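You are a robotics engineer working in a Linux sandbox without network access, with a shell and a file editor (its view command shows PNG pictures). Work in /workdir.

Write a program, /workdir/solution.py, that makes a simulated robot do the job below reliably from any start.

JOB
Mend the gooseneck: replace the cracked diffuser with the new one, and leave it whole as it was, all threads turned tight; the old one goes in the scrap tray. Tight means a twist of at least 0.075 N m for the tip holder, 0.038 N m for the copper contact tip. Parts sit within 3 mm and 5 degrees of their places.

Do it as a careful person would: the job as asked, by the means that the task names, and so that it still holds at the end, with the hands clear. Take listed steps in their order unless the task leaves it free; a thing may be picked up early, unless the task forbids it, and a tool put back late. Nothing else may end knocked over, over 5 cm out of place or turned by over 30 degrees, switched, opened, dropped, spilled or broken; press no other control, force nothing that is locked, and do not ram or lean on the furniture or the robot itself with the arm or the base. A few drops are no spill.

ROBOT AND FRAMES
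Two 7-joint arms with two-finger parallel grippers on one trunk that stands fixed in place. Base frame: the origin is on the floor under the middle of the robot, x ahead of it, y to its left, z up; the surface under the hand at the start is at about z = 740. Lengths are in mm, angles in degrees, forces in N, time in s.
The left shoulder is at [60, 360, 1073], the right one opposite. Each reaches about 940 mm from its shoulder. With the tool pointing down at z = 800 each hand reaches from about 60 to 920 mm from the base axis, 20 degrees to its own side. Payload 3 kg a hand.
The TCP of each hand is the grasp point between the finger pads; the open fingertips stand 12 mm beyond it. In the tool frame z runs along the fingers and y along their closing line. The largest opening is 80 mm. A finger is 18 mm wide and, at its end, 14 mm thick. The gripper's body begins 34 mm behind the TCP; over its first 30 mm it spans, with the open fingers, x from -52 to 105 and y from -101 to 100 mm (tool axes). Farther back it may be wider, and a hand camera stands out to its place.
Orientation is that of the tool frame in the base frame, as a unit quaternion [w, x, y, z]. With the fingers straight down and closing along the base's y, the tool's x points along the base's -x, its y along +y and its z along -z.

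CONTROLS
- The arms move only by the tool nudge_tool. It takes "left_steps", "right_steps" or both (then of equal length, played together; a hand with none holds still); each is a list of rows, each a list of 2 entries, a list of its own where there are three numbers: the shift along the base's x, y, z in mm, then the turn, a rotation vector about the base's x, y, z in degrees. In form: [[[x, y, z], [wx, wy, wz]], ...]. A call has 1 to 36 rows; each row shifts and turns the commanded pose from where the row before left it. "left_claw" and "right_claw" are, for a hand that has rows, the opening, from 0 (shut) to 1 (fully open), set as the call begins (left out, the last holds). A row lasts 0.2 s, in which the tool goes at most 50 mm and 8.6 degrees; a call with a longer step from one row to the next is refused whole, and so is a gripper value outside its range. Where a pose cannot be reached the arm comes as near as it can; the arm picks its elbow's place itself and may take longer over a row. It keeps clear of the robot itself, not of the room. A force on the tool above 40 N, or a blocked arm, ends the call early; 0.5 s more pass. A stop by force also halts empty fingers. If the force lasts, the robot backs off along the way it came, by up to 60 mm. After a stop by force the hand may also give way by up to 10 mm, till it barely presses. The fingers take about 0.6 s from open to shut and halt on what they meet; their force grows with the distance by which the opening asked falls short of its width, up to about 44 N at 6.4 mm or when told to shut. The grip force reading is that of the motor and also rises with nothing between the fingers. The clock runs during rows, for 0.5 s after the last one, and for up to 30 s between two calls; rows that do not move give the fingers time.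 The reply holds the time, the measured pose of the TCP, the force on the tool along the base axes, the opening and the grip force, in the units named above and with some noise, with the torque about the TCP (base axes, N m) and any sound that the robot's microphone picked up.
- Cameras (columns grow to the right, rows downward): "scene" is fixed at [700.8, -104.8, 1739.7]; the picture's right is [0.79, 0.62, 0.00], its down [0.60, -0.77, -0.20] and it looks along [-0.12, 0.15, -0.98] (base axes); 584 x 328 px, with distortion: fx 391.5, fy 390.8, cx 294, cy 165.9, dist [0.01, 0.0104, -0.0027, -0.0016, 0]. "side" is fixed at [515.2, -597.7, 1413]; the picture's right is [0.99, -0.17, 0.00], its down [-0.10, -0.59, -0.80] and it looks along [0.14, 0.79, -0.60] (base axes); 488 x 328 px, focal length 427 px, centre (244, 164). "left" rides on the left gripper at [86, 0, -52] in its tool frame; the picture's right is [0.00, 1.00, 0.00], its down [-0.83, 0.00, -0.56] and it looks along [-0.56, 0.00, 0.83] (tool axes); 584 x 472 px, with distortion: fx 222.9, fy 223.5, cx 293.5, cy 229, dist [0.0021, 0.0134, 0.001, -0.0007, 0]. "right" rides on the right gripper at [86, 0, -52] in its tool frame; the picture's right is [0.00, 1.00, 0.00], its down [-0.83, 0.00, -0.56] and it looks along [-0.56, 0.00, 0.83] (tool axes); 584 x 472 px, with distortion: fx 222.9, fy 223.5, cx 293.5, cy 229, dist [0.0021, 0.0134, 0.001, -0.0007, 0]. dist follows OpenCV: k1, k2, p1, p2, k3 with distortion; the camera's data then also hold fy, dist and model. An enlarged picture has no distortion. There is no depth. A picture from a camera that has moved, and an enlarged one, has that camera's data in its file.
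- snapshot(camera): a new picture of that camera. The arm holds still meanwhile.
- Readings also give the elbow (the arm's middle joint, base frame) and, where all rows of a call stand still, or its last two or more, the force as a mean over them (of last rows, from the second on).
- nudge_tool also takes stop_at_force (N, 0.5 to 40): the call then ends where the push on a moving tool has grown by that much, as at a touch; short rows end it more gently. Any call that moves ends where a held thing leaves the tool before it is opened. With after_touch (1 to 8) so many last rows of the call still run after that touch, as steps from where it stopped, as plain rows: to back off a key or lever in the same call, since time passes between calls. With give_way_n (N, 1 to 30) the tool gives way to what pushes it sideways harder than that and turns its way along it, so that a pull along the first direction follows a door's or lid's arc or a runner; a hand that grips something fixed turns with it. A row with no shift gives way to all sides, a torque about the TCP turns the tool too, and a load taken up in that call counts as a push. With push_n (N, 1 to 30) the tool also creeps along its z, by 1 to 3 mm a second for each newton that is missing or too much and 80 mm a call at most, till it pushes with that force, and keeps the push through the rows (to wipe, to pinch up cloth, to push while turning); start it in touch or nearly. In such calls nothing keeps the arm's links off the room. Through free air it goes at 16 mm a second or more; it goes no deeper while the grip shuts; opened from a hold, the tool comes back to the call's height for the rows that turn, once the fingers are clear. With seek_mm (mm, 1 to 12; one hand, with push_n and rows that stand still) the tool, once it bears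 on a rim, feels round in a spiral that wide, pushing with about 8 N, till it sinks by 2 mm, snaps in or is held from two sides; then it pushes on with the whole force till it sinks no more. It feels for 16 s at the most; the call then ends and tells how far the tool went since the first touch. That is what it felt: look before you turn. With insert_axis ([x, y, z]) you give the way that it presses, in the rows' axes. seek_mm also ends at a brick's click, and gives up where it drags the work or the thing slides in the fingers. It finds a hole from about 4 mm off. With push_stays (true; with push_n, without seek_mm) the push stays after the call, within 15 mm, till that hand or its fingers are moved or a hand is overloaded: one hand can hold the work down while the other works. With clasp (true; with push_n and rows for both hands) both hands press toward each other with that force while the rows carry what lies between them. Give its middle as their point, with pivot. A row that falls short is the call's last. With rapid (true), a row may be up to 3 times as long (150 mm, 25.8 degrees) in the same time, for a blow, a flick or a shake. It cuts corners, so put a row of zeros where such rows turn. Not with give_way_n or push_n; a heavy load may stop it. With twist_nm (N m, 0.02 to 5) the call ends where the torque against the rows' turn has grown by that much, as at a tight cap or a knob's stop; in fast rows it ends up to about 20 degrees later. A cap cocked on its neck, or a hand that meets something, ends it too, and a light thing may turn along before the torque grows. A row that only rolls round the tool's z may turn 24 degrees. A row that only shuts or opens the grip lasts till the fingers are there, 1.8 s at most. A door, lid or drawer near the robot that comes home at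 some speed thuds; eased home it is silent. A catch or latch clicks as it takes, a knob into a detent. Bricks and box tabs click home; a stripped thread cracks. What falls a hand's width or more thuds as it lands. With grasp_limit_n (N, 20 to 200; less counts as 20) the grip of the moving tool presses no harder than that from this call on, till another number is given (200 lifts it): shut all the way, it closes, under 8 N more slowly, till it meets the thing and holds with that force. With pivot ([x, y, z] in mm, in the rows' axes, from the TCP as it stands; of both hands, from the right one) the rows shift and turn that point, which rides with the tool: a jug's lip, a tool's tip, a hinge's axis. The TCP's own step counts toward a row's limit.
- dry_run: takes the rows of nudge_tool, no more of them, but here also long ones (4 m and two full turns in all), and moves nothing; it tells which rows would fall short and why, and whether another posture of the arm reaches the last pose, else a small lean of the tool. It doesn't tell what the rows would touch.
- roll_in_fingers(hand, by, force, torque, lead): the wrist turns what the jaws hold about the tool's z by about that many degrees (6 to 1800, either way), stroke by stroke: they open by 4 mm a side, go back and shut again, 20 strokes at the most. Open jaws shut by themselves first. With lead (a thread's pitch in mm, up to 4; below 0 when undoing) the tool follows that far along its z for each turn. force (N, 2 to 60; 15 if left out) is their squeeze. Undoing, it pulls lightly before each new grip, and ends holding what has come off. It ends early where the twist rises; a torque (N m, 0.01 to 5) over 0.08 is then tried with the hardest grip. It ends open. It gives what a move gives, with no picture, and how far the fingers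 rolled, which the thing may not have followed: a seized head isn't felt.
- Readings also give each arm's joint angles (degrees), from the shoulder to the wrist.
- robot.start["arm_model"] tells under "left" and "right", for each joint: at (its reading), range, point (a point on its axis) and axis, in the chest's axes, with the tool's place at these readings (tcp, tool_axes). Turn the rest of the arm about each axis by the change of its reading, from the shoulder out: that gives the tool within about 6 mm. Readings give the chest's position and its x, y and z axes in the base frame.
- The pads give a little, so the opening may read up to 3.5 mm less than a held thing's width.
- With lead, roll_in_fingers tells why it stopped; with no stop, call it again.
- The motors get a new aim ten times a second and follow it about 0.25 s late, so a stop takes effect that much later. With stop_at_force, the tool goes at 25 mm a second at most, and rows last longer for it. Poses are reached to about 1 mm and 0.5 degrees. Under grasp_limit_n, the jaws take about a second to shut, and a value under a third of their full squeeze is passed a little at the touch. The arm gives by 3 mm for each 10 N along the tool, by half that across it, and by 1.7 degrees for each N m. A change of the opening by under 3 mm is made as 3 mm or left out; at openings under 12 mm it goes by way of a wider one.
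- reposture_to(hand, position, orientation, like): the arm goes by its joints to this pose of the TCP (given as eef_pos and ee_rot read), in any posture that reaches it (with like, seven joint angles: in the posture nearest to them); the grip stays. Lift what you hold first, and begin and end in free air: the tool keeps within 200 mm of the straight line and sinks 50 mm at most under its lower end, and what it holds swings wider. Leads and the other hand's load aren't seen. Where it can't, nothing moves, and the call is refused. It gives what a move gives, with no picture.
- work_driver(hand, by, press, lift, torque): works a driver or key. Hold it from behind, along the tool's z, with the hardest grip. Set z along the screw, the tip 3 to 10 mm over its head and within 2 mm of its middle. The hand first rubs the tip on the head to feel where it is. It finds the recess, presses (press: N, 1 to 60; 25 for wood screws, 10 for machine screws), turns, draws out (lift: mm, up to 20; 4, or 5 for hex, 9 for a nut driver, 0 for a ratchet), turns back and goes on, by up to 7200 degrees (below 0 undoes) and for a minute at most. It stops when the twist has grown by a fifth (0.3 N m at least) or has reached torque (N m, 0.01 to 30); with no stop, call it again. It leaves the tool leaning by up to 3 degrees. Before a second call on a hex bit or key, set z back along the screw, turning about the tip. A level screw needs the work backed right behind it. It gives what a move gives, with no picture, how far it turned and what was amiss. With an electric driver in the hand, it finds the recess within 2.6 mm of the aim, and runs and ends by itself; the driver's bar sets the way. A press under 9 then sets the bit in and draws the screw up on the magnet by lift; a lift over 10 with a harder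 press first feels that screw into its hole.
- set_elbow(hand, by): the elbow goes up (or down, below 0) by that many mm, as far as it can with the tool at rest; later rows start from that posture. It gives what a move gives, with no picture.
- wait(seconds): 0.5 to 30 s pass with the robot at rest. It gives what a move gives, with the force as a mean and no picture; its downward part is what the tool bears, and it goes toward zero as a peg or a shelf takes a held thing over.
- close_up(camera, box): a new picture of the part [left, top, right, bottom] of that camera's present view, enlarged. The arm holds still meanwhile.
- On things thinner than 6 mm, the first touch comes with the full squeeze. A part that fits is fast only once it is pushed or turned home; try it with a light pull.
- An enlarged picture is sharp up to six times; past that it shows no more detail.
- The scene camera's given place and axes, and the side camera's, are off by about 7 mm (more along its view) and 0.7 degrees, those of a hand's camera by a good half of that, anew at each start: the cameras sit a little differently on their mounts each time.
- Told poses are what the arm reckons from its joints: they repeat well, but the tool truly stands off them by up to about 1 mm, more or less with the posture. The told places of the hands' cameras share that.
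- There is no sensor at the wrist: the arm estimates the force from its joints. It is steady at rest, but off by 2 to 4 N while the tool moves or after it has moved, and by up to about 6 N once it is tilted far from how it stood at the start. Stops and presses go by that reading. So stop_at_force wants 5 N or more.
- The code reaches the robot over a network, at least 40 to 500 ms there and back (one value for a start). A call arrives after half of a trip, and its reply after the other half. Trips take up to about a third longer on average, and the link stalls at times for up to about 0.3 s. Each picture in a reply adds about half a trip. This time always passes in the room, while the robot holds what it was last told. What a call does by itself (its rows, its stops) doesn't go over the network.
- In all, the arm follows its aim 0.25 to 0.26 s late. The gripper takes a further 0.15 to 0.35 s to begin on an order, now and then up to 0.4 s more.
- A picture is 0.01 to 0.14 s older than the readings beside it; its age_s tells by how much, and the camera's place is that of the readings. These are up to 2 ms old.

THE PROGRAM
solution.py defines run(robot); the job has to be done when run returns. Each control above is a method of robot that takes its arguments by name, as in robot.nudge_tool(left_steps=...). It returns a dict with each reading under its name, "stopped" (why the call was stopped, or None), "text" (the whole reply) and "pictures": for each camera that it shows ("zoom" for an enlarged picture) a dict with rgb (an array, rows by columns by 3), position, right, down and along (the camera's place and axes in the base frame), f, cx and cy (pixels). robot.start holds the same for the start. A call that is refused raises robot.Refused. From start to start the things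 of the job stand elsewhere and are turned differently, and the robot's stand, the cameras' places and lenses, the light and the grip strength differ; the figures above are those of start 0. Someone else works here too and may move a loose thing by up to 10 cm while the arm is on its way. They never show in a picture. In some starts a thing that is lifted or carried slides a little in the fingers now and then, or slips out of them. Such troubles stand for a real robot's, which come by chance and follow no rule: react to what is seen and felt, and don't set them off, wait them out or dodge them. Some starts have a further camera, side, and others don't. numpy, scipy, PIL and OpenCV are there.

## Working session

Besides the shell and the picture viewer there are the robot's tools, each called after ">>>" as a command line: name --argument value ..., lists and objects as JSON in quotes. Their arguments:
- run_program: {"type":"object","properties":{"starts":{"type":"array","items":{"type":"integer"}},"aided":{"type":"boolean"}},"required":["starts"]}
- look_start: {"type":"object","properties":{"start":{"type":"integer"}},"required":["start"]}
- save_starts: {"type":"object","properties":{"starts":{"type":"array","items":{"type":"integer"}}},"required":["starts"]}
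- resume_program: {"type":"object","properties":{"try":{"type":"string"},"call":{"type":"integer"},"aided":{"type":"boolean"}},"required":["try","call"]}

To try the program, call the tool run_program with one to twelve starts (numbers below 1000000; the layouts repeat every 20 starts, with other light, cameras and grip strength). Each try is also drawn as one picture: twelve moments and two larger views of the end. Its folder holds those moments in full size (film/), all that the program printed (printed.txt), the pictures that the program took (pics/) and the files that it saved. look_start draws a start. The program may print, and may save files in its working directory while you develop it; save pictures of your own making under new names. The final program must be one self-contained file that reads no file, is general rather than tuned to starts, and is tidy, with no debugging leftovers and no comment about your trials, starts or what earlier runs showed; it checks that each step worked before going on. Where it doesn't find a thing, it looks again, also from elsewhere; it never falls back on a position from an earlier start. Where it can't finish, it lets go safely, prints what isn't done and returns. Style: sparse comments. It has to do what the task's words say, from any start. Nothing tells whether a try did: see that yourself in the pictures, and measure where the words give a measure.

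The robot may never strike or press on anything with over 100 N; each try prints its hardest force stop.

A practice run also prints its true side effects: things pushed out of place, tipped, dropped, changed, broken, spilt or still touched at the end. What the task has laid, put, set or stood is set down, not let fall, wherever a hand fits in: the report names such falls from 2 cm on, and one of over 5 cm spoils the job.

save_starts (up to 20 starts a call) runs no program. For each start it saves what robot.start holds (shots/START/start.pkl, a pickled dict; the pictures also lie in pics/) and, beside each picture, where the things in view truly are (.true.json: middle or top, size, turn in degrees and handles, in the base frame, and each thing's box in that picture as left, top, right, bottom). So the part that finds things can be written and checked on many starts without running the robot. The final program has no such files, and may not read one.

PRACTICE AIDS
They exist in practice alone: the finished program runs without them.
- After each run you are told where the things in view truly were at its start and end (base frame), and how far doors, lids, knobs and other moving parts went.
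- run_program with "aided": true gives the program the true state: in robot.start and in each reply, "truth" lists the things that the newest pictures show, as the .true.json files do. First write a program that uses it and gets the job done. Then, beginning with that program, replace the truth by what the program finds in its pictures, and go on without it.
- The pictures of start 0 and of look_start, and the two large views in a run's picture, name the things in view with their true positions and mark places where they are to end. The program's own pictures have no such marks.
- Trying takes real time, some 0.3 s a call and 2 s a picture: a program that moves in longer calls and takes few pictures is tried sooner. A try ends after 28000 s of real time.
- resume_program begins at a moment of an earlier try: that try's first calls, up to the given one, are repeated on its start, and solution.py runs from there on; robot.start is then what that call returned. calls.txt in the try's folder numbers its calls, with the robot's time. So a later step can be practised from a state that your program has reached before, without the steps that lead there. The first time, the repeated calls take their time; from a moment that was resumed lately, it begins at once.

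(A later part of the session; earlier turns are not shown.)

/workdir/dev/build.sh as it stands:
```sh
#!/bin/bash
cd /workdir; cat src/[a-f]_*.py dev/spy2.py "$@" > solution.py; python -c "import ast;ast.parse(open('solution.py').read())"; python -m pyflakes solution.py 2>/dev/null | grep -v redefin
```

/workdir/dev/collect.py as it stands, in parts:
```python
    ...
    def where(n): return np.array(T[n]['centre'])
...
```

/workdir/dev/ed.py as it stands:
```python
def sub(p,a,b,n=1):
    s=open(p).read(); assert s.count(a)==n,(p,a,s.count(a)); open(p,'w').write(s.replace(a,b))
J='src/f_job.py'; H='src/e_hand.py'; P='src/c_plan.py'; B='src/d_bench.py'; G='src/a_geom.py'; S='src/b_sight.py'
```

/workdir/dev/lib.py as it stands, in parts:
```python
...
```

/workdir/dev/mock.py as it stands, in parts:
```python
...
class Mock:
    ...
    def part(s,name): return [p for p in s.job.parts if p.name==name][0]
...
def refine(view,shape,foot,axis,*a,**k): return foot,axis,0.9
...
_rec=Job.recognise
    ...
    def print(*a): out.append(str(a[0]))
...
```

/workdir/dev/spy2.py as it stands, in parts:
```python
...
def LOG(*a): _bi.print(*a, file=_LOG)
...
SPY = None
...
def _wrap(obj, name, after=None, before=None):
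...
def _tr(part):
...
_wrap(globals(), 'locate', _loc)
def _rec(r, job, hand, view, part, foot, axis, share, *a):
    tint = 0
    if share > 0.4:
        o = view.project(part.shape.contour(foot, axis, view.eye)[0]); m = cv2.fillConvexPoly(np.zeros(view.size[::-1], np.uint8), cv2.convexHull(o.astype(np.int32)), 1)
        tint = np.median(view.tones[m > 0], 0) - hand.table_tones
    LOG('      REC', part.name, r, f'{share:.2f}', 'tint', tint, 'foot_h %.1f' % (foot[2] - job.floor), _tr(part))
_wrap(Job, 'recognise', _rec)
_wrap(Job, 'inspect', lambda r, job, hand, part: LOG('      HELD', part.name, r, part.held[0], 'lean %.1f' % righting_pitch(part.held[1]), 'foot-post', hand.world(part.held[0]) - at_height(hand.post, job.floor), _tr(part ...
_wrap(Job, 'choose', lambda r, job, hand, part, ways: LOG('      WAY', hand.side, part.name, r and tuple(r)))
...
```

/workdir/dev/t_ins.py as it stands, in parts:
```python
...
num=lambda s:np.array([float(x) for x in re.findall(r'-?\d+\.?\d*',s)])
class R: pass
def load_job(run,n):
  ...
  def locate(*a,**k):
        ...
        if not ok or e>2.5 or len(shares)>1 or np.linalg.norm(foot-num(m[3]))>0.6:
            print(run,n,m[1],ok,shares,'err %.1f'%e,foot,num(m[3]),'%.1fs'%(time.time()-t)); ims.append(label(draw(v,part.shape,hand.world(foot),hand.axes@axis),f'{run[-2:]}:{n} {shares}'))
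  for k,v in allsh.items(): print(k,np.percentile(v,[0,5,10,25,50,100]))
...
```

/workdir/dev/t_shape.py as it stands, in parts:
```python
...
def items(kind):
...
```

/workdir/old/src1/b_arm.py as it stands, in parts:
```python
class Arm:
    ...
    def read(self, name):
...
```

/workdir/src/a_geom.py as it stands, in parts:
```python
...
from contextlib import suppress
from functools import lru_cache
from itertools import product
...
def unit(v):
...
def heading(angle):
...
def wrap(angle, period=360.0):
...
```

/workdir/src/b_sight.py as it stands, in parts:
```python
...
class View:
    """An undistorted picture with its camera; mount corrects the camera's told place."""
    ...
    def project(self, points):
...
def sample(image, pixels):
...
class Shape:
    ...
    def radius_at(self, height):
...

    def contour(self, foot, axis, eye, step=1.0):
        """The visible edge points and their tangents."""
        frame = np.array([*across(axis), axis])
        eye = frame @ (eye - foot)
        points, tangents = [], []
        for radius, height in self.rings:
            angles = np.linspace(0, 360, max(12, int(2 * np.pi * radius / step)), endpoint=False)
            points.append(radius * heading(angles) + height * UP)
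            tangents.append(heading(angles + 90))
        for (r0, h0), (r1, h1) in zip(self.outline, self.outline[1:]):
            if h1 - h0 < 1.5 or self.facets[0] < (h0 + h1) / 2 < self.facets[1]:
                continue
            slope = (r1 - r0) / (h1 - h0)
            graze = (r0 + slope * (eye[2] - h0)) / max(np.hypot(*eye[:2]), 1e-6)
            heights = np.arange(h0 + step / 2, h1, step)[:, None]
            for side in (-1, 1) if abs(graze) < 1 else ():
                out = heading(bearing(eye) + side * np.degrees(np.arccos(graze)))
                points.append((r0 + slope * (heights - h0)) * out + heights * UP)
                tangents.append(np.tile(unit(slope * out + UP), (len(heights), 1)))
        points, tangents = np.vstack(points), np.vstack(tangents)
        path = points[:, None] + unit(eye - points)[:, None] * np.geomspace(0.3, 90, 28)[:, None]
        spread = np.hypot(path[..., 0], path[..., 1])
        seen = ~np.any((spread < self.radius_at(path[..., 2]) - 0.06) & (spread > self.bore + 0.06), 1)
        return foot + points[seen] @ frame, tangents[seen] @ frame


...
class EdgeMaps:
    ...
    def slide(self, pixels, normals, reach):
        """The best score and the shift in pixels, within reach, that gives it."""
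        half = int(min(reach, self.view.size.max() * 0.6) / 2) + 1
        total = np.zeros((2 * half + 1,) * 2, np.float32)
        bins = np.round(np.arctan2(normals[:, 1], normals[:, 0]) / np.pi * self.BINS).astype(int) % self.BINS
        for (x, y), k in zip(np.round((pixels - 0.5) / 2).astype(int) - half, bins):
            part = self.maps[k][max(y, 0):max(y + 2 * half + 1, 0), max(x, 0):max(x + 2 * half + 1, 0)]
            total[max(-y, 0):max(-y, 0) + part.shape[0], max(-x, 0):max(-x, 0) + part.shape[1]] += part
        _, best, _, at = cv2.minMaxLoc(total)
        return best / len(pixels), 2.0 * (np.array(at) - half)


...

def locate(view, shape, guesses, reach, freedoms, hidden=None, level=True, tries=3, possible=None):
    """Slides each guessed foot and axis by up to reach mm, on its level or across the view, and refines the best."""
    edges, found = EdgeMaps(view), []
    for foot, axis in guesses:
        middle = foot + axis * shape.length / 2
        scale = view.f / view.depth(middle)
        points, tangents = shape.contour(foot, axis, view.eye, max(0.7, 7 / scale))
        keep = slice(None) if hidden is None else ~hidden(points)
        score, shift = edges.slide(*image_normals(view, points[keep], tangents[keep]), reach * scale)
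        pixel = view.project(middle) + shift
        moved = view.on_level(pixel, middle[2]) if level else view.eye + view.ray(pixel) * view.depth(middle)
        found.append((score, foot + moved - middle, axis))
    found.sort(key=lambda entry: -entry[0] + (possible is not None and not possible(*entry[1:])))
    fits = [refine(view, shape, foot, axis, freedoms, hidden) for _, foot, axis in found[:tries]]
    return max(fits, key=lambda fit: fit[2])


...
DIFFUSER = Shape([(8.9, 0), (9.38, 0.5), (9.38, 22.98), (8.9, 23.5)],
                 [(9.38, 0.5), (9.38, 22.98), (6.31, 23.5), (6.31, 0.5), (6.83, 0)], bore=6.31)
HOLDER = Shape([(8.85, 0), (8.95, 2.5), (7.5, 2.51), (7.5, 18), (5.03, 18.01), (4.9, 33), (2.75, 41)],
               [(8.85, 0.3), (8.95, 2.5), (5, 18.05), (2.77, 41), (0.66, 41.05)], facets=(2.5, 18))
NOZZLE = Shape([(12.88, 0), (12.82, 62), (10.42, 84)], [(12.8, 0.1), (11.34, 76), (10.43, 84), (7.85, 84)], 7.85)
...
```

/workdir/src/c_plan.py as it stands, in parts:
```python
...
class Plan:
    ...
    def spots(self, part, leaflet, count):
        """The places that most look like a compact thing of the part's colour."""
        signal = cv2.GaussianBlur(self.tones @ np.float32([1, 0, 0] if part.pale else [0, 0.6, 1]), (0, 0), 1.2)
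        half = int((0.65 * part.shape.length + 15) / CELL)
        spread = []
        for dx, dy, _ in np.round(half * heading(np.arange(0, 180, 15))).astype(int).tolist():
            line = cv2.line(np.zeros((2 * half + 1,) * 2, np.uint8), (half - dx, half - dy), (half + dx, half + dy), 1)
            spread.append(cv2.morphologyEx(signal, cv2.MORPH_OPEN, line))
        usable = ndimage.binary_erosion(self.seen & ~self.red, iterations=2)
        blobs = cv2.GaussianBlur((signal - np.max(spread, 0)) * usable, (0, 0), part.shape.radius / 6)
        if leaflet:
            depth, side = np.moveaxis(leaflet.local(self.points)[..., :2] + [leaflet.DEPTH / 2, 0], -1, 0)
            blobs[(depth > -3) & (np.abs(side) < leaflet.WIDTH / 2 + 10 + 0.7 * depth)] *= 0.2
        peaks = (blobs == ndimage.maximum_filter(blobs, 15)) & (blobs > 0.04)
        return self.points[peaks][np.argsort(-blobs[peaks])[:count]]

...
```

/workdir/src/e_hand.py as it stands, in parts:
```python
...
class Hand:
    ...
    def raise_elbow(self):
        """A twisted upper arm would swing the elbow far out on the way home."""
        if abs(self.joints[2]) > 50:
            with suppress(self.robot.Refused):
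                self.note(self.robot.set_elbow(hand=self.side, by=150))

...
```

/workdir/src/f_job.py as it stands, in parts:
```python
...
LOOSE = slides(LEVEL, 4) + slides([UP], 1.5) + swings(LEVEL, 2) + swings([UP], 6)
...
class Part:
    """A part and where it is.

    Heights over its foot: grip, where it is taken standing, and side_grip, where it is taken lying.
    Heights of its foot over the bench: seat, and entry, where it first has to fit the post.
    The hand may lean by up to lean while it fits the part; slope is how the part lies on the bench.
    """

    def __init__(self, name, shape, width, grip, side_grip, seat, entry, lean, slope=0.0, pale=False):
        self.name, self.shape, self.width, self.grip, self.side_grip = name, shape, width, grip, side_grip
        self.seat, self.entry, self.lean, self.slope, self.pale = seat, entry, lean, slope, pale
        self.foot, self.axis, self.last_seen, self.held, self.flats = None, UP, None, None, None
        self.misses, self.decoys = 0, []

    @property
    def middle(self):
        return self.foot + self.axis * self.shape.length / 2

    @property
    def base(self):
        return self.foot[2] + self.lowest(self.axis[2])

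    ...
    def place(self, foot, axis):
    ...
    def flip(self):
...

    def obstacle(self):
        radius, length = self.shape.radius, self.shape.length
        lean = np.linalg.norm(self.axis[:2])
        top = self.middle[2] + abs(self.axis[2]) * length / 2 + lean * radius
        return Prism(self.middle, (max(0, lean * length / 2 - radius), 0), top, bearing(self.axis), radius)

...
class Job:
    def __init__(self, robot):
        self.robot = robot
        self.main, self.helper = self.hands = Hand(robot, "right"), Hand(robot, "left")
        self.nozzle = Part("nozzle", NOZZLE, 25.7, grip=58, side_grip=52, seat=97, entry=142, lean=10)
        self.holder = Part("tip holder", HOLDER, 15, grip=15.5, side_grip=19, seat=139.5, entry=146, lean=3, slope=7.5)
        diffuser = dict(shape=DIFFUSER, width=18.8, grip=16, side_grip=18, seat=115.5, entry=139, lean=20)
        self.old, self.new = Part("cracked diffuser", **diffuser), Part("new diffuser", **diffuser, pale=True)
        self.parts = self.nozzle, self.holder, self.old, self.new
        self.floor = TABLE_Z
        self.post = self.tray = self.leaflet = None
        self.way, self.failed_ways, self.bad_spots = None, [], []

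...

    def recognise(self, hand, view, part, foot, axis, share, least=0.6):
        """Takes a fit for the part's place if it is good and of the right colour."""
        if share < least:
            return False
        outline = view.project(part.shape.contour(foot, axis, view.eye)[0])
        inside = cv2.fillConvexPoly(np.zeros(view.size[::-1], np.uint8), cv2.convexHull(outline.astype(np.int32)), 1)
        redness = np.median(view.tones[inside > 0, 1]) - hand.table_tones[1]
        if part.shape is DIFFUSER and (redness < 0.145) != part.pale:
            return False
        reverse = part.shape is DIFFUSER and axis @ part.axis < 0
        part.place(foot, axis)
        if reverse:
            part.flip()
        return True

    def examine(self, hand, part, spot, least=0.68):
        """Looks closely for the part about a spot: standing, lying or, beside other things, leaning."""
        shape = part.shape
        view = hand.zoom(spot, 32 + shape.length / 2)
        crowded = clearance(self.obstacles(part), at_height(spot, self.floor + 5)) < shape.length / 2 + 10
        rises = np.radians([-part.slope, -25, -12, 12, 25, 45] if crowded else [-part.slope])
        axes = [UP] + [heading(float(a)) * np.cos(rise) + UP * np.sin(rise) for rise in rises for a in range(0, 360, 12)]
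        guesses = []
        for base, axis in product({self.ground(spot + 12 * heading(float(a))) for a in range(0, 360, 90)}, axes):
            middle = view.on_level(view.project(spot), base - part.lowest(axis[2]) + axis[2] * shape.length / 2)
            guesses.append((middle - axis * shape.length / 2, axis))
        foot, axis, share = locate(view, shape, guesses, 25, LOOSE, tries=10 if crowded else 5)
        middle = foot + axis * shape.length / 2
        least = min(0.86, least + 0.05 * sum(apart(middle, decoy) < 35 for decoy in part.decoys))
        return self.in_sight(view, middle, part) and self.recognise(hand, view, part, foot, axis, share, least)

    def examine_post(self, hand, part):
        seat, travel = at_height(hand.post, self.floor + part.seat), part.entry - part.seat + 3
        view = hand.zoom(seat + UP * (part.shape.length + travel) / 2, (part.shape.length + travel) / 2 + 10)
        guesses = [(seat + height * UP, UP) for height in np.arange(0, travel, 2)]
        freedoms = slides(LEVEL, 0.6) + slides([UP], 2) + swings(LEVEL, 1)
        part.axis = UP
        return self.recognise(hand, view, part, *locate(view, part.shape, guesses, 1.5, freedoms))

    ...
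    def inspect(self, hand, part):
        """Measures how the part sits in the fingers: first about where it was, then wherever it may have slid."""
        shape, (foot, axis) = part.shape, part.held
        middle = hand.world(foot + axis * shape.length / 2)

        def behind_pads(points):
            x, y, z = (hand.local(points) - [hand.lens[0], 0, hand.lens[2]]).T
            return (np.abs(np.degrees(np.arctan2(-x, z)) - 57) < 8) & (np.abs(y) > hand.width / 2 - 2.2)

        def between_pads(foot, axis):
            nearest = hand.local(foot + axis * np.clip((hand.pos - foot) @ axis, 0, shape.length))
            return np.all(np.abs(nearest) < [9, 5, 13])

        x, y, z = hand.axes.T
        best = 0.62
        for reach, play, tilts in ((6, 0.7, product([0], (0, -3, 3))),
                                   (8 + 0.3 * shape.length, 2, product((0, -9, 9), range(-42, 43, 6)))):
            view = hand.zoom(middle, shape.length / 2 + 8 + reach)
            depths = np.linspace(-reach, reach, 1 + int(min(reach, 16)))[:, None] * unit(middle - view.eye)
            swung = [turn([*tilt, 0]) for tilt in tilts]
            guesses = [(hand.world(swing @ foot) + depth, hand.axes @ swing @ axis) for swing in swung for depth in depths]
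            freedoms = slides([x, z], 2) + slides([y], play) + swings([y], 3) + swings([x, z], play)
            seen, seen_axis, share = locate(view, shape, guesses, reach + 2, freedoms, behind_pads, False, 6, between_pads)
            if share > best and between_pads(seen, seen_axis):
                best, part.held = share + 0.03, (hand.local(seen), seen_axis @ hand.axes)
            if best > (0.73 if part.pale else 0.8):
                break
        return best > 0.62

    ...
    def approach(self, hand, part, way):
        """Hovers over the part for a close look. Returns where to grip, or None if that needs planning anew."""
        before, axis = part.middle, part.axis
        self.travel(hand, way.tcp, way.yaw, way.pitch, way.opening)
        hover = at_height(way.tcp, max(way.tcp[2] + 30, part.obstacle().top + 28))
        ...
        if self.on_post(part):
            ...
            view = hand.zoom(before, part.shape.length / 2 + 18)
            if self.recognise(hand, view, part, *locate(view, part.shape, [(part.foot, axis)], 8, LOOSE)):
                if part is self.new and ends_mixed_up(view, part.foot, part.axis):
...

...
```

```bash
cd /workdir; cp -r src old/src5; (OMP_NUM_THREADS=1 timeout 560 python dev/t_ins.py '022*' '026*' '030*' > /tmp/ins_before.txt 2>&1); cat /tmp/ins_before.txt
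```

```text
022_start36 155 tip holder True [0.94] err 2.5 [-0.57  0.25 15.66] [-0.57  0.25 15.68] 0.1s
022_start37 67 tip holder True [0.4, 0.66] err 1.7 [-3.31  0.41 35.09] [-0.41 -0.   15.65] 1.0s
022_start37 75 tip holder False [0.32, 0.43] err 20.5 [ 0.   0.  15.5] [-0.41 -0.   15.65] 1.0s
022_start37 83 tip holder True [0.31, 0.74] err 1.7 [-0.36  0.06 36.78] [-0.41 -0.   15.65] 1.0s
022_start37 91 tip holder False [0.27, 0.48] err 18.7 [ 0.   0.  15.5] [-0.41 -0.   15.65] 1.0s
022_start37 99 tip holder False [0.36, 0.6] err 20.0 [ 0.   0.  15.5] [-0.41 -0.   15.65] 1.0s
022_start37 107 tip holder False [0.4, 0.58] err 19.8 [ 0.   0.  15.5] [-0.41 -0.   15.65] 1.0s
022_start38 51 nozzle True [0.45, 0.94] err 0.8 [-15.9    9.22  89.95] [-0.8   0.   58.09] 1.5s
022_start38 58 nozzle True [0.45, 0.71] err 14.1 [-4.87  6.01 76.33] [-0.8   0.   58.09] 1.5s
022_start38 65 nozzle True [0.62, 0.93] err 1.2 [-1.34  4.11 89.16] [-0.06  2.77 62.87] 1.5s
022_start38 72 nozzle True [0.59, 0.94] err 0.8 [-0.07  3.87 89.37] [-1.14  2.83 71.24] 1.6s
022_start38 79 nozzle True [0.74, 0.93] err 0.6 [ 1.36  3.62 89.4 ] [ 4.69  3.53 82.93] 1.7s
026_start40 113 cracked diffuser True [0.89] err 2.9 [-1.35 -1.11 15.98] [-1.35 -1.11 15.98] 0.1s
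026_start40 309 nozzle True [0.71, 0.91] err 1.2 [ 0.37 -0.27 68.96] [ 0.41 -0.28 68.92] 1.6s
026_start42 159 new diffuser True [0.49, 0.9] err 12.9 [21.24 -0.46  6.5 ] [ 4.58 -0.66 15.3 ] 1.0s
026_start42 165 new diffuser True [0.51, 0.69] err 11.0 [17.51 -1.86  7.5 ] [ 4.26 -0.54 14.98] 1.0s
026_start45 171 new diffuser True [0.49, 0.81] err 0.9 [-4.66  0.09 15.15] [-4.66  0.1  15.15] 1.1s
026_start45 217 tip holder True [0.84] err 6.3 [-22.03   0.4   13.59] [-21.82   0.54  13.43] 0.1s
030_start52 124 cracked diffuser True [0.65, 0.65] err 6.5 [  4.85  -0.63 -11.13] [-0.83  0.   -7.57] 1.0s
030_start53 360 cracked diffuser True [0.57, 0.89] err 0.5 [-4.21  0.45 15.73] [-4.21  0.45 15.72] 1.2s
030_start54 94 cracked diffuser True [0.78] err 2.9 [ 3.19 -0.99 12.99] [ 1.87 -0.96 13.23] 0.1s
030_start56 188 new diffuser False [0.55, 0.77] err 17.4 [ 0  0 16] [ 0.42 -0.   15.96] 0.9s
030_start56 192 new diffuser False [0.37, 0.52] err 17.2 [ 0  0 16] [ 0.42 -0.   15.96] 0.8s
030_start56 201 new diffuser False [0.35, 0.46] err 16.7 [ 0  0 16] [-0.94  0.04 33.41] 0.9s
030_start56 454 tip holder True [0.93] err 1.4 [-18.3    0.11   6.03] [-18.9    0.13   6.29] 0.1s
030_start56 638 tip holder True [0.87] err 0.8 [-15.28   0.21  12.43] [-16.14   0.16  12.89] 0.1s
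030_start56 794 tip holder False [0.93, 0.92] err 6.6 [-11.81   2.96  22.8 ] [-11.81   2.96  22.8 ] 0.9s
030_start57 112 cracked diffuser True [0.78] err 17.4 [-3.45  3.62 12.6 ] [-3.22  3.66 12.5 ] 0.1s
030_start57 116 cracked diffuser False [0.36, 0.55] err 17.0 [-3.22  3.66 12.5 ] [-3.22  3.66 12.5 ] 1.0s
030_start58 199 new diffuser True [0.78] err 3.7 [ 8.22 -0.24 16.66] [ 5.95  0.02 17.66] 0.1s
030_start59 489 nozzle True [0.88] err 1.2 [-40.61   0.36  31.69] [-40.84  -0.27  31.5 ] 0.1s
nozzle [0.45 0.86 0.88 0.89 0.9  0.93]
cracked diffuser [0.36 0.64 0.78 0.84 0.88 0.92]
new diffuser [0.35 0.58 0.75 0.77 0.79 0.97]
tip holder [0.27 0.87 0.88 0.91 0.92 0.97]
```

```bash
cd /workdir; python - <<'E'
import sys; sys.path.insert(0,'dev')
from ed import *
sub(S,'''        """The best score and the shift in pixels, within reach, that gives it."""
        half = int(min(reach, self.view.size.max() * 0.6) / 2) + 1
        total = np.zeros((2 * half + 1,) * 2, np.float32)
''','''        """The best score and the shift in pixels, within reach, that gives it; reach may be a pair."""
        half = (np.minimum(reach, self.view.size * 0.7) / 2).astype(int) + 1
        width, height = 2 * half + 1
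        total = np.zeros((height, width), np.float32)
''')
sub(S,'''[max(y, 0):max(y + 2 * half + 1, 0), max(x, 0):max(x + 2 * half + 1, 0)]''','''[max(y, 0):max(y + height, 0), max(x, 0):max(x + width, 0)]''')
sub(S,'''def locate(view, shape, guesses, reach, freedoms, hidden=None, level=True, tries=3, possible=None):''','''def locate(view, shape, guesses, reach, freedoms, hidden=None, level=True, tries=3, possible=lambda foot, axis: True):''')
sub(S,'''points[keep], tangents[keep]), reach * scale)''','''points[keep], tangents[keep]), np.multiply(reach, scale))''')
sub(S,'''    found.sort(key=lambda entry: -entry[0] + (possible is not None and not possible(*entry[1:])))
    fits = [refine(view, shape, foot, axis, freedoms, hidden) for _, foot, axis in found[:tries]]
    return max(fits, key=lambda fit: fit[2])
''','''    tried, best = [], (*guesses[0], 0.0)
    for _, foot, axis in sorted(found, key=lambda entry: -entry[0]):
        ends = np.array([foot, foot + axis * shape.length])
        if len(tried) < tries and all(np.abs(ends - other).max() > 1.5 for other in tried) and possible(foot, axis):
            tried.append(ends)
            fit = refine(view, shape, foot, axis, freedoms, hidden)
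            if fit[2] > best[2] and possible(*fit[:2]):
                best = fit
    return best
''')
sub(J,'''            return np.all(np.abs(nearest) < [9, 5, 13])''','''            return np.all(np.abs(nearest) < [10, 3.5, 14]) and part.coloured(hand, view, foot, axis)''')
sub(J,'''guesses, reach + 2, freedoms, behind_pads, False, 6, between_pads)
            if share > best and between_pads(seen, seen_axis):''','''guesses, (1.5, reach + 4), freedoms, behind_pads, False, 8, between_pads)
            if share > best:''')
sub(J,'''    def obstacle(self):''','''    def coloured(self, hand, view, foot, axis):
        """Whether the picture has the part's colour at this place, taken against the bench's."""
        heights = np.linspace(0.05, 0.95, 12) * self.shape.length
        side = unit(np.cross(axis, view.eye - foot)) * self.shape.radius_at(heights)[:, None]
        points = foot + heights[:, None] * axis + np.linspace(-0.7, 0.7, 7)[:, None, None] * side
        tones = sample(view.tones, view.project(points)).reshape(-1, 3)
        tint = (np.median(tones, 0) - hand.table_tones)[1:]
        return np.all((self.tints[0] < tint) & (tint < self.tints[1]))

    def obstacle(self):''')
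sub(J,'''    The hand may lean by up to lean while it fits the part; slope is how the part lies on the bench.
    """

    def __init__(self, name, shape, width, grip, side_grip, seat, entry, lean, slope=0.0, pale=False):
        self.name, self.shape, self.width, self.grip, self.side_grip = name, shape, width, grip, side_grip
        self.seat, self.entry, self.lean, self.slope, self.pale = seat, entry, lean, slope, pale
''','''    The hand may lean by up to lean while it fits the part; slope is how the part lies on the bench.
    tints are the least and the most of its red over green and green over blue.
    """

    def __init__(self, name, tints, shape, width, grip, side_grip, seat, entry, lean, slope=0.0):
        self.name, self.shape, self.width, self.grip, self.side_grip = name, shape, width, grip, side_grip
        self.seat, self.entry, self.lean, self.slope = seat, entry, lean, slope
        self.tints, self.pale = np.array(tints), tints[0][0] < 0
''')
sub(J,'''        self.nozzle = Part("nozzle", NOZZLE, 25.7, grip=58, side_grip=52, seat=97, entry=142, lean=10)
        self.holder = Part("tip holder", HOLDER, 15, grip=15.5, side_grip=19, seat=139.5, entry=146, lean=3, slope=7.5)
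        diffuser = dict(shape=DIFFUSER, width=18.8, grip=16, side_grip=18, seat=115.5, entry=139, lean=20)
        self.old, self.new = Part("cracked diffuser", **diffuser), Part("new diffuser", **diffuser, pale=True)
''','''        self.nozzle = Part("nozzle", [(0.05, -0.2), (1.0, 1.0)], NOZZLE, 25.7,
                           grip=58, side_grip=52, seat=97, entry=142, lean=10)
        self.holder = Part("tip holder", [(0.2, 0.4), (1.0, 1.5)], HOLDER, 15,
                           grip=15.5, side_grip=19, seat=139.5, entry=146, lean=3, slope=7.5)
        diffuser = dict(shape=DIFFUSER, width=18.8, grip=16, side_grip=18, seat=115.5, entry=139, lean=20)
        self.old = Part("cracked diffuser", [(0.145, -0.1), (0.9, 0.5)], **diffuser)
        self.new = Part("new diffuser", [(-0.2, -0.3), (0.145, 0.3)], **diffuser)
''')
E
cat > dev/t_tint.py <<'E'
exec(open('dev/t_ins.py').read().split("if __name__")[0])
def tint(part,hand,view,foot,axis):
    heights = np.linspace(0.05, 0.95, 12) * part.shape.length
    side = unit(np.cross(axis, view.eye - foot)) * part.shape.radius_at(heights)[:, None]
    points = foot + heights[:, None] * axis + np.linspace(-0.7, 0.7, 7)[:, None, None] * side
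    return np.median(sample(view.tones, view.project(points)).reshape(-1, 3), 0) - hand.table_tones
rows={}
for run in sorted(sum([[os.path.basename(x) for x in glob.glob(f'runs/{p}')] for p in sys.argv[1:]],[])):
    job=None
    for l in open(f'runs/{run}/log.txt'):
        m=re.match(r'\s+fit@(\d+)',l)
        if m: n=int(m[1])
        m=re.match(r'\s+(HELD|REC) (.*?) (True) .*TRUE \[([^\]]*)\]',l)
        if not m or n<25: continue
        job=job or load_job(run,n); d=pk(glob.glob(f'runs/{run}/d/{n:03d}_*.pk')[0]); hand=job.hands[d['cam']=='left']
        sh,(foot,axis,share),eye,axes=d['fits'][-1]; v=View(d['pic']); v.eye,v.axes=eye,axes; part=[p for p in job.parts if p.name==m[2]][0]
        e=np.linalg.norm(foot+axis*(9 if part is job.holder else part.shape.length/2)-num(m[4]))
        if e<6: rows.setdefault((m[2],m[1]),[]).append((*tint(part,hand,v,foot,axis),int(run[-2:].lstrip('t')),n))
for k,v in sorted(rows.items()):
    v=np.array(v); print(k,len(v)); print(np.percentile(v[:,:3],[0,1,5,50,95,99,100],axis=0).T, v[v[:,1].argmin(),3:],v[v[:,1].argmax(),3:])
E
OMP_NUM_THREADS=1 timeout 560 python dev/t_tint.py '022*' '026*' '030*'
```

```text
('cracked diffuser', 'HELD') 36
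[[-0.59 -0.59 -0.56 -0.26 -0.1  -0.02 -0.02]
 [ 0.25  0.25  0.26  0.3   0.32  0.35  0.36]
 [ 0.11  0.12  0.13  0.19  0.22  0.27  0.29]] [ 41. 163.] [54. 94.]
('cracked diffuser', 'REC') 184
[[-1.57 -1.44 -0.99 -0.35 -0.01  0.08  0.11]
 [ 0.06  0.14  0.21  0.29  0.37  0.49  1.53]
 [-0.12 -0.1  -0.01  0.14  0.27  0.35  0.37]] [ 54. 123.] [ 53. 151.]
('new diffuser', 'HELD') 102
[[-0.66 -0.2   0.06  0.44  0.65  0.73  0.78]
 [-0.07 -0.06 -0.04 -0.01  0.05  0.05  0.06]
 [-0.09 -0.08 -0.05  0.    0.09  0.17  0.17]] [ 56. 201.] [  57. 1266.]
('new diffuser', 'REC') 214
[[-1.18 -1.06 -0.64  0.48  0.82  0.89  0.92]
 [-0.12 -0.09 -0.07 -0.03  0.04  0.06  0.08]
 [-0.15 -0.1  -0.08 -0.04  0.12  0.17  0.21]] [ 56. 211.] [ 49. 168.]
('nozzle', 'HELD') 131
[[-0.84 -0.83 -0.78 -0.55 -0.17  0.18  0.59]
 [-0.06 -0.04  0.46  0.72  0.74  0.74  0.74]
 [-0.08 -0.07  0.28  0.66  0.68  0.7   0.72]] [ 42. 226.] [ 56. 898.]
('nozzle', 'REC') 265
[[-1.7  -1.63 -0.82 -0.48 -0.07  0.08  0.24]
 [ 0.04  0.13  0.44  0.66  0.75  0.77  0.77]
 [-0.23 -0.18  0.24  0.55  0.75  0.81  0.83]] [ 59. 497.] [ 45. 264.]
('tip holder', 'HELD') 137
[[-0.68 -0.65 -0.61 -0.41 -0.22 -0.13  0.17]
 [ 0.36  0.54  0.81  0.85  0.89  0.89  0.91]
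 [ 0.58  0.59  0.8   0.86  0.95  0.98  1.18]] [ 56. 274.] [ 36. 155.]
('tip holder', 'REC') 352
[[-0.85 -0.76 -0.71 -0.44  0.01  0.14  0.23]
 [ 0.38  0.43  0.44  0.82  0.87  0.89  0.89]
 [ 0.47  0.58  0.61  0.85  0.96  1.01  1.22]] [ 56. 282.] [ 56. 309.]
```

```bash
cd /workdir; python - <<'E'
import sys; sys.path.insert(0,'dev')
from ed import *
sub(J,'''        heights = np.linspace(0.05, 0.95, 12) * self.shape.length
        side = unit(np.cross(axis, view.eye - foot)) * self.shape.radius_at(heights)[:, None]
        points = foot + heights[:, None] * axis + np.linspace(-0.7, 0.7, 7)[:, None, None] * side
        tones = sample(view.tones, view.project(points)).reshape(-1, 3)
        tint = (np.median(tones, 0) - hand.table_tones)[1:]
''','''        tones = sample(view.tones, view.project(self.shape.skin(foot, axis, view.eye)))
        tint = (np.median(tones, (0, 1)) - hand.table_tones)[1:]
''')
sub(S,'''    def contour(self''','''    def skin(self, foot, axis, eye):
        """Points just under the side that faces the eye."""
        heights = np.linspace(0.05, 0.95, 12)[:, None] * self.length
        side = unit(np.cross(axis, eye - foot))
        out = heading(np.linspace(-50, 50, 7))[:, None, :2] @ [np.cross(side, axis), side]
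        return foot + heights * axis + 0.88 * self.radius_at(heights) * out

    def contour(self''')
s=open('dev/t_tint.py').read()
a=s.index('    heights'); b=s.index('rows={}')
open('dev/t_tint.py','w').write(s[:a]+"    return np.median(sample(view.tones, view.project(part.shape.skin(foot,axis,view.eye))),(0,1))-hand.table_tones\n"+s[b:])
E
OMP_NUM_THREADS=1 timeout 560 python dev/t_tint.py '022*' '026*' '030*'
```

```text
('cracked diffuser', 'HELD') 36
[[-0.57 -0.56 -0.51 -0.22 -0.02  0.06  0.09]
 [ 0.24  0.24  0.26  0.32  0.35  0.37  0.38]
 [ 0.11  0.11  0.15  0.23  0.26  0.29  0.3 ]] [  57. 1781.] [54. 94.]
('cracked diffuser', 'REC') 184
[[-1.02 -0.93 -0.73 -0.34 -0.    0.08  0.13]
 [ 0.27  0.28  0.29  0.34  0.46  0.76  1.75]
 [ 0.09  0.09  0.1   0.19  0.31  0.36  0.37]] [ 41. 118.] [ 53. 151.]
('new diffuser', 'HELD') 102
[[ 0.1   0.14  0.15  0.52  0.76  0.88  0.94]
 [-0.1  -0.07 -0.05 -0.02  0.04  0.05  0.05]
 [-0.1  -0.09 -0.07 -0.01  0.09  0.15  0.15]] [ 56. 201.] [  57. 1266.]
('new diffuser', 'REC') 214
[[-0.42 -0.25  0.2   0.62  0.85  0.9   0.93]
 [-0.06 -0.06 -0.05 -0.03  0.03  0.04  0.05]
 [-0.1  -0.1  -0.08 -0.04  0.06  0.15  0.18]] [ 23. 147.] [ 45. 179.]
('nozzle', 'HELD') 131
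[[-0.82 -0.82 -0.75 -0.54 -0.05 -0.01  0.13]
 [ 0.11  0.13  0.36  0.72  0.74  0.75  0.75]
 [-0.04 -0.03  0.24  0.65  0.68  0.69  0.69]] [ 46. 241.] [ 56. 896.]
('nozzle', 'REC') 265
[[-0.91 -0.83 -0.75 -0.42 -0.09  0.06  0.28]
 [ 0.12  0.14  0.44  0.65  0.75  0.77  0.77]
 [-0.02  0.04  0.26  0.53  0.74  0.82  0.83]] [ 42. 234.] [ 52. 249.]
('tip holder', 'HELD') 137
[[-0.64 -0.64 -0.6  -0.41 -0.21 -0.08  0.02]
 [ 0.33  0.46  0.78  0.84  0.88  0.88  0.89]
 [ 0.55  0.59  0.81  0.88  0.96  0.98  1.13]] [ 56. 274.] [ 49. 217.]
('tip holder', 'REC') 352
[[-0.84 -0.78 -0.73 -0.43 -0.    0.11  0.31]
 [ 0.38  0.43  0.45  0.78  0.85  0.87  0.88]
 [ 0.38  0.52  0.63  0.9   0.99  1.06  1.12]] [ 56. 282.] [ 56. 763.]
```

```bash
cd /workdir; cat dev/mock.py
```

```text
"""Kinematic mock: real code paths, vision results overridden by a toy world."""
exec(open('dev/lib.py').read())
import random, copy, builtins
class Refused(Exception): pass
class Mock:
    Refused=Refused
    def __init__(s,n,seed,pdrop):
        s.start=pickle.load(open(f'shots/{n}/start.pkl','rb')); s.rng=random.Random(seed); s.pdrop=pdrop; s.n=0; s.drops=0; s.pushed=None; s.sweeps=0
        T={}
        for f in glob.glob(f'shots/{n}/pics/*.true.json'):
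            for t in json.load(open(f))['things']: T[t['name']]=t
        s.T=T; s.post=at_height(np.array(T['copper gas nozzle']['centre'],float),0) if 'copper gas nozzle' in T else np.array([660.,-60,0])
        new=np.array(T['new diffuser']['centre'],float) if 'new diffuser' in T else s.post+[50,-150,0]
        s.things={'nozzle':[s.post+837*UP,UP],'tip holder':[s.post+879.5*UP,UP],'cracked diffuser':[s.post+855.5*UP,UP],'new diffuser':[at_height(new,740),UP]}
        s.h={}
        for side in('left','right'):
            w,x,y,z=s.start[side+'_ee_rot']; s.h[side]=dict(p=np.array(s.start[side+'_eef_pos']),R=Rotation.from_quat([x,y,z,w]).as_matrix(),w=80,held=None,yaw=0.)
    def reply(s,text='',stopped=None,**k):
        s.n+=1; r=dict(text=text,stopped=stopped,pictures={},**k)
        for side,h in s.h.items():
            x,y,z,w=Rotation.from_matrix(h['R']).as_quat(); sg=1 if side=='right' else -1
            r.update({side+'_eef_pos':h['p'].tolist(),side+'_ee_rot':[w,x,y,z],side+'_grip_width':h['w'],side+'_joint angles':[0,0,0,0,0,0,-sg*h['yaw']]})
        return r
    def part(s,name): return [p for p in s.job.parts if p.name==name][0]
    def bottom(s,name):
        foot,axis=s.things[name]; p=s.part(name)
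        return foot[2]+p.lowest(axis[2]), (740+p.seat+(4 if name=='tip holder' else 0) if apart(foot,s.post)<3 else 740+4*(s.job.tray.room(foot)>0))
    def settle(s,name,scatter):
        p=s.part(name); foot,axis=s.things[name]; mid=foot+axis*p.shape.length/2
        if not scatter and apart(foot,s.post)<3: s.things[name]=[s.post+UP*(740+p.seat),UP]; return
        if scatter:
            while True:
                m=mid+np.array([s.rng.gauss(0,45),s.rng.gauss(0,45),0]); a=heading(s.rng.uniform(0,360))
                ends=np.array([at_height(m+k*a*max(0,p.shape.length/2-p.shape.radius),758) for k in(-1,0,1)])
                if clearance(stand_prisms(s.post,740)[1:]+[s.job.tray,s.job.leaflet],ends)>p.shape.radius: break
            mid=m; axis=s.rng.choice([UP,-UP,a,a,a]) if p.shape is DIFFUSER else a
        if abs(axis[2])>0.9: axis=UP*np.sign(axis[2])
        else: axis=heading(bearing(axis))*np.cos(np.radians(p.slope))-UP*np.sin(np.radians(p.slope))
        foot=mid-axis*p.shape.length/2; s.things[name]=[at_height(foot,s.job.ground(mid)-p.lowest(axis[2])),axis]
    def grip(s,side,v):
        h=s.h[side]
        if v>0:
            if h['held']: s.settle(h['held'][0],False)
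            h['held']=None; h['w']=80*v
        elif not h['held']:
            h['w']=0
            for name,(foot,axis) in s.things.items():
                p=s.part(name)
                if np.linalg.norm(foot+axis*np.clip((h['p']-foot)@axis,0,p.shape.length)-h['p'])<13:
                    h['held']=name,(foot-h['p'])@h['R'],axis@h['R']; h['w']=p.width-0.5; break
    def nudge_tool(s,stop_at_force=None,**k):
        side='left' if 'left_steps' in k else 'right'; h=s.h[side]; rows=k[side+'_steps']; assert 1<=len(rows)<=36
        json.dumps(rows)
        if side+'_claw' in k: assert 0<=k[side+'_claw']<=1; s.grip(side,k[side+'_claw'])
        drop=s.rng.randrange(len(rows)) if h['held'] and not stop_at_force and len(rows)>4 and s.drops<4 and s.rng.random()<s.pdrop else -1
        for i,(d,w) in enumerate(rows):
            assert np.linalg.norm(d)<=50 and np.linalg.norm(w)<=8.6,(d,w)
            h['p']=h['p']+d; h['R']=turn(w)@h['R']; h['yaw']+=wrap(bearing(h['R'][:,1])-90-h['yaw'])
            if h['held']:
                name,f,a=h['held']; s.things[name]=[h['p']+h['R']@f,h['R']@a]
                if i==drop: s.settle(name,True); h['held']=None; h['w']=0; s.drops+=1; return s.reply('the held thing left the tool','x')
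                b,g=s.bottom(name)
                if stop_at_force and b<=g: return s.reply('as much as was asked','x')
            elif stop_at_force and h['w']==0 and 900<h['p'][2]<934 and apart(h['p'],s.post)<3: return s.reply('as much as was asked','x')
            elif stop_at_force and h['w']==0 and h['p'][2]<790 and abs(d[2])<0.6 and np.hypot(*d[:2])>1:
                for name,(foot,axis) in s.things.items():
                    p=copy.copy(s.part(name)); p.place(foot,axis)
                    if foot[2]<800 and p.obstacle().distance(h['p']+hand_points(0)@h['R'].T).min()<0: s.things[name]=[foot+d,axis]; s.pushed=name
        if s.pushed: s.settle(s.pushed,False); s.pushed=None; s.sweeps+=1
        return s.reply()
    def dry_run(s,**k): return s.reply()
    def wait(s,seconds): return s.reply()
    def roll_in_fingers(s,hand,by,**k):
        if by<0: s.grip(hand,0); return s.reply(stopped='come off')
        s.grip(hand,0.3); return s.reply(stopped='torque asked for')
    def snapshot(s,camera):
        p=dict(s.start['pictures'][camera]); h=s.h[camera]; H=s.job.hands[camera=='left']
        ax=h['R']@H.lens_axes; p.update(position=h['p']+h['R']@H.lens,right=ax[:,0],down=ax[:,1],along=ax[:,2])
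        r=s.reply(); r['pictures']={camera:p}; return r
    def close_up(s,camera,box):
        json.dumps(box); r=s.snapshot(camera); p=r['pictures'][camera]; k=584/(box[2]-box[0])
        p.update(f=p['f']*k,cx=(p['cx']-box[0])*k,cy=(p['cy']-box[1])*k,dist=None); return r
REAL=len(sys.argv)>4
_locate,_refine,_emu=locate,refine,ends_mixed_up
def locate(view,shape,guesses,reach,*a,**k):
    if REAL: _locate(view,shape,guesses[:3],reach,*a,**k)
    if shape is NOZZLE_MOUTH: return M.post+920.5*UP,UP,0.9
    for name,(foot,axis) in M.things.items():
        mid=foot+axis*shape.length/2
        if M.part(name).shape is shape and min(np.linalg.norm(mid-f-a*shape.length/2) for f,a in guesses)<reach+6:
            M.seen=name
            if shape is DIFFUSER and max(a@axis for f,a in guesses)<0.9: return foot+axis*shape.length,-axis,0.8
            return foot,axis,0.9
    return guesses[0][0],guesses[0][1],0.3
def refine(view,shape,foot,axis,*a,**k): return foot,axis,0.9
def ends_mixed_up(view,foot,axis):
    _emu(view,foot,axis); return abs(axis@unit(view.eye-foot))>0.45 and axis@M.things['new diffuser'][1]<0
Plan.spots=lambda s,part,leaflet,count:[at_height(M.things[part.name][0]+M.things[part.name][1]*part.shape.length/2,s.points[0,0,2])]
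Plan.plain=lambda s,spot,r:True
def find_tray(view,floor): return Tray(M.post+[20,270,0],90)
def find_leaflet(plans): return Leaflet(M.post+[290,0,0],0)
_rec=Job.recognise
def rec(job,hand,view,part,foot,axis,share,*a):
    hand.table_tones=np.array([0,100. if M.seen=='new diffuser' else -100.,0]); return _rec(job,hand,view,part,foot,axis,share,*a)
Job.recognise=rec
import time
if os.environ.get('V'):
    _ch=Job.choose
    def ch(job,hand,part,ways):
        t=time.time(); r=_ch(job,hand,part,ways); f,a=M.things[part.name]
        builtins.print(M.n,hand.side[0],part.name,'held' if hand.holding else (f-M.post-740*UP).round(),a.round(2),'->',r and (round(r.cost),(r.tcp-M.post-740*UP).round(),round(r.yaw),r.pitch,r.push.round()),'%.1fs'%(time.time()-t),flush=True); return r
    Job.choose=ch
for seed in range(int(sys.argv[1]),int(sys.argv[2])):
    M=Mock(seed%20,seed,float(sys.argv[3])); M.seen=None; M.job=job=Job(M); out=[]
    def print(*a): out.append(str(a[0]))
    job.mend(job.steps())
    ok=all(np.linalg.norm(M.things[p.name][0]-M.post-UP*(740+p.seat))<1 for p in(job.nozzle,job.holder,job.new)) and job.tray.room(M.things[job.old.name][0])>0
    builtins.print(seed,'OK' if ok else 'FAIL',M.n,'drops',M.drops,'sweeps',M.sweeps,sorted({o for o in out if 'slipped' not in o and 'mended' not in o}),'' if ok else {n:(t[0]-M.post,t[1]) for n,t in M.things.items()},flush=True)
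```

```bash
cd /workdir; python - <<'E'
import sys; sys.path.insert(0,'dev')
from ed import *
sub(G,'from functools import lru_cache','from functools import lru_cache, partial')
sub(J,'''        tint = (np.median(tones, (0, 1)) - hand.table_tones)[1:]
        return np.all((self.tints[0] < tint) & (tint < self.tints[1]))
''','''        tint = np.median(tones, (0, 1)) - hand.table_tones
        return np.all((self.tints[0] < tint) & (tint < self.tints[1]))

    def seek(self, hand, view, guesses, reach, freedoms, tries=3):
        return locate(view, self.shape, guesses, reach, freedoms, tries=tries, possible=partial(self.coloured, hand, view))

    def accept(self, foot, axis, share, least=0.6):
        """Takes a fit for the part's place if it is good enough; a diffuser stays the way round that it was."""
        if share >= least:
            reverse = self.shape is DIFFUSER and axis @ self.axis < 0
            self.place(foot, axis)
            if reverse:
                self.flip()
        return share >= least
''')
s=open(J).read(); a=s.index('    def recognise('); b=s.index('    def examine(')
open(J,'w').write(s[:a]+s[b:])
sub(J,'locate(view, shape, guesses, 25, LOOSE, tries=10 if crowded else 5)','part.seek(hand, view, guesses, 25, LOOSE, 10 if crowded else 5)')
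sub(J,'self.recognise(hand, view, part, foot, axis, share, least)','part.accept(foot, axis, share, least)')
sub(J,'self.recognise(hand, view, part, *locate(view, part.shape, guesses, 1.5, freedoms))','part.accept(*part.seek(hand, view, guesses, 1.5, freedoms))')
sub(J,'self.recognise(hand, view, part, *locate(view, part.shape, [(part.foot, axis)], 8, LOOSE))','part.accept(*part.seek(hand, view, [(part.foot, axis)], 8, LOOSE))')
sub(J,'tints are the least and the most of its red over green and green over blue.','tints are the least and the most of its tones, over those of the bench.')
sub(J,'tints[0][0] < 0','tints[0][1] < 0')
sub(J,'[(0.05, -0.2), (1.0, 1.0)]','[(-1.4, 0.03, -0.2), (0.7, 1.0, 1.05)]')
sub(J,'[(0.2, 0.4), (1.0, 1.5)]','[(-1.4, 0.22, 0.25), (0.7, 1.15, 1.4)]')
sub(J,'[(0.145, -0.1), (0.9, 0.5)]','[(-1.4, 0.16, -0.05), (0.5, 0.95, 0.5)]')
sub(J,'[(-0.2, -0.3), (0.145, 0.3)]','[(-0.7, -0.2, -0.25), (1.6, 0.14, 0.3)]')
sub(H,'if abs(self.joints[2]) > 50:','if abs(wrap(self.joints[2], 180)) > 50:')
sub(P,'''        signal = cv2.GaussianBlur(self.tones @ np.float32([1, 0, 0] if part.pale else [0, 0.6, 1]), (0, 0), 1.2)
''','''        tones = np.where(ndimage.binary_dilation(self.red)[..., None], self.table, self.tones)
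        signal = cv2.GaussianBlur(tones @ np.float32([1, 0, 0] if part.pale else [0, 0.6, 1]), (0, 0), 1.2)
''')
sub(P,'ndimage.binary_erosion(self.seen & ~self.red, iterations=2)','ndimage.binary_erosion(self.seen, iterations=2)')
D='dev/spy2.py'
s=open(D).read(); a=s.index('def _rec('); b=s.index("_wrap(Job, 'inspect'")
open(D,'w').write(s[:a]+'''def _seek(r, part, hand, view, *a):
    SPY.tint = np.median(sample(view.tones, view.project(part.shape.skin(r[0], r[1], view.eye))), (0, 1)) - hand.table_tones
_wrap(Part, 'seek', _seek)
_wrap(Part, 'accept', lambda r, part, foot, axis, share, *a: LOG('      REC', part.name, r, f'{share:.2f}', 'tint', SPY.tint, 'foot_h %.1f' % (foot[2] - SPY.job.floor), _tr(part)))
'''+s[b:])
D='dev/mock.py'
s=open(D).read(); a=s.index('_rec=Job.recognise'); b=s.index('import time')
open(D,'w').write(s[:a]+'''_acc=Part.accept
Part.accept=lambda part,*a: M.seen==part.name and _acc(part,*a)
'''+s[b:])
sub('dev/t_ins.py',"print(run,n,m[1],ok,shares","(e>2.5 or not ok or '-v' in sys.argv) and print(run,n,m[1],ok,shares")
E
(OMP_NUM_THREADS=1 timeout 560 python dev/t_ins.py '022*' '026*' '030*' > /tmp/ins_after.txt 2>&1); cat /tmp/ins_after.txt
```

```text
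022_start36 155 tip holder True [0.93] err 2.6 [-0.6   0.25 15.72] [-0.57  0.25 15.68] 0.2s
022_start37 67 tip holder False [0.37, 0.0] err 20.4 [ 0.   0.  15.5] [-0.41 -0.   15.65] 0.8s
022_start37 75 tip holder False [0.37, 0.0] err 20.5 [ 0.   0.  15.5] [-0.41 -0.   15.65] 0.9s
022_start37 83 tip holder False [0.32, 0.0] err 19.9 [ 0.   0.  15.5] [-0.41 -0.   15.65] 0.8s
022_start37 91 tip holder False [0.36, 0.49] err 18.7 [ 0.   0.  15.5] [-0.41 -0.   15.65] 0.9s
022_start37 99 tip holder False [0.34, 0.0] err 20.0 [ 0.   0.  15.5] [-0.41 -0.   15.65] 0.9s
022_start37 107 tip holder False [0.35, 0.0] err 19.8 [ 0.   0.  15.5] [-0.41 -0.   15.65] 0.9s
022_start38 58 nozzle True [0.46, 0.74] err 9.5 [-32.58  -0.68  83.06] [-0.8   0.   58.09] 1.2s
022_start38 72 nozzle True [0.67, 0.77] err 2.9 [ 1.61  3.76 86.22] [-1.14  2.83 71.24] 1.3s
022_start38 79 nozzle True [0.74, 0.71] err 31.2 [ 1.54  2.05 58.22] [ 4.69  3.53 82.93] 1.3s
026_start40 113 cracked diffuser True [0.89] err 2.9 [-1.35 -1.12 15.98] [-1.35 -1.11 15.98] 0.2s
026_start42 159 new diffuser True [0.48, 0.9] err 12.9 [21.24 -0.46  6.5 ] [ 4.58 -0.66 15.3 ] 1.1s
026_start42 165 new diffuser False [0.6, 0.58] err 1.5 [ 0  0 16] [ 4.26 -0.54 14.98] 0.9s
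026_start45 217 tip holder True [0.83] err 6.3 [-22.18   0.42  13.66] [-21.82   0.54  13.43] 0.2s
026_start46 241 nozzle True [0.89] err 3.2 [-43.89  -0.04  26.72] [-41.48   0.55  30.72] 0.2s
030_start52 124 cracked diffuser True [0.65, 0.65] err 6.5 [  4.85  -0.63 -11.13] [-0.83  0.   -7.57] 0.9s
030_start56 188 new diffuser False [0.55, 0.53] err 17.4 [ 0  0 16] [ 0.42 -0.   15.96] 0.8s
030_start56 192 new diffuser True [0.61, 0.66] err 23.4 [-5.48  4.47 10.12] [ 0.42 -0.   15.96] 0.8s
030_start56 274 tip holder True [0.91] err 2.7 [18.04 -0.17  3.42] [19.66 -0.15  2.25] 0.1s
030_start57 112 cracked diffuser False [0.0, 0.6] err 17.4 [-3.22  3.66 12.5 ] [-3.22  3.66 12.5 ] 0.8s
030_start57 116 cracked diffuser False [0.0, 0.53] err 17.0 [-3.22  3.66 12.5 ] [-3.22  3.66 12.5 ] 0.8s
030_start58 199 new diffuser True [0.78] err 3.7 [ 8.22 -0.24 16.66] [ 5.95  0.02 17.66] 0.1s
nozzle [0.46 0.86 0.88 0.89 0.9  0.93]
cracked diffuser [0.   0.51 0.75 0.84 0.88 0.92]
new diffuser [0.35 0.72 0.75 0.77 0.79 0.97]
tip holder [0.32 0.87 0.88 0.91 0.92 0.97]
```

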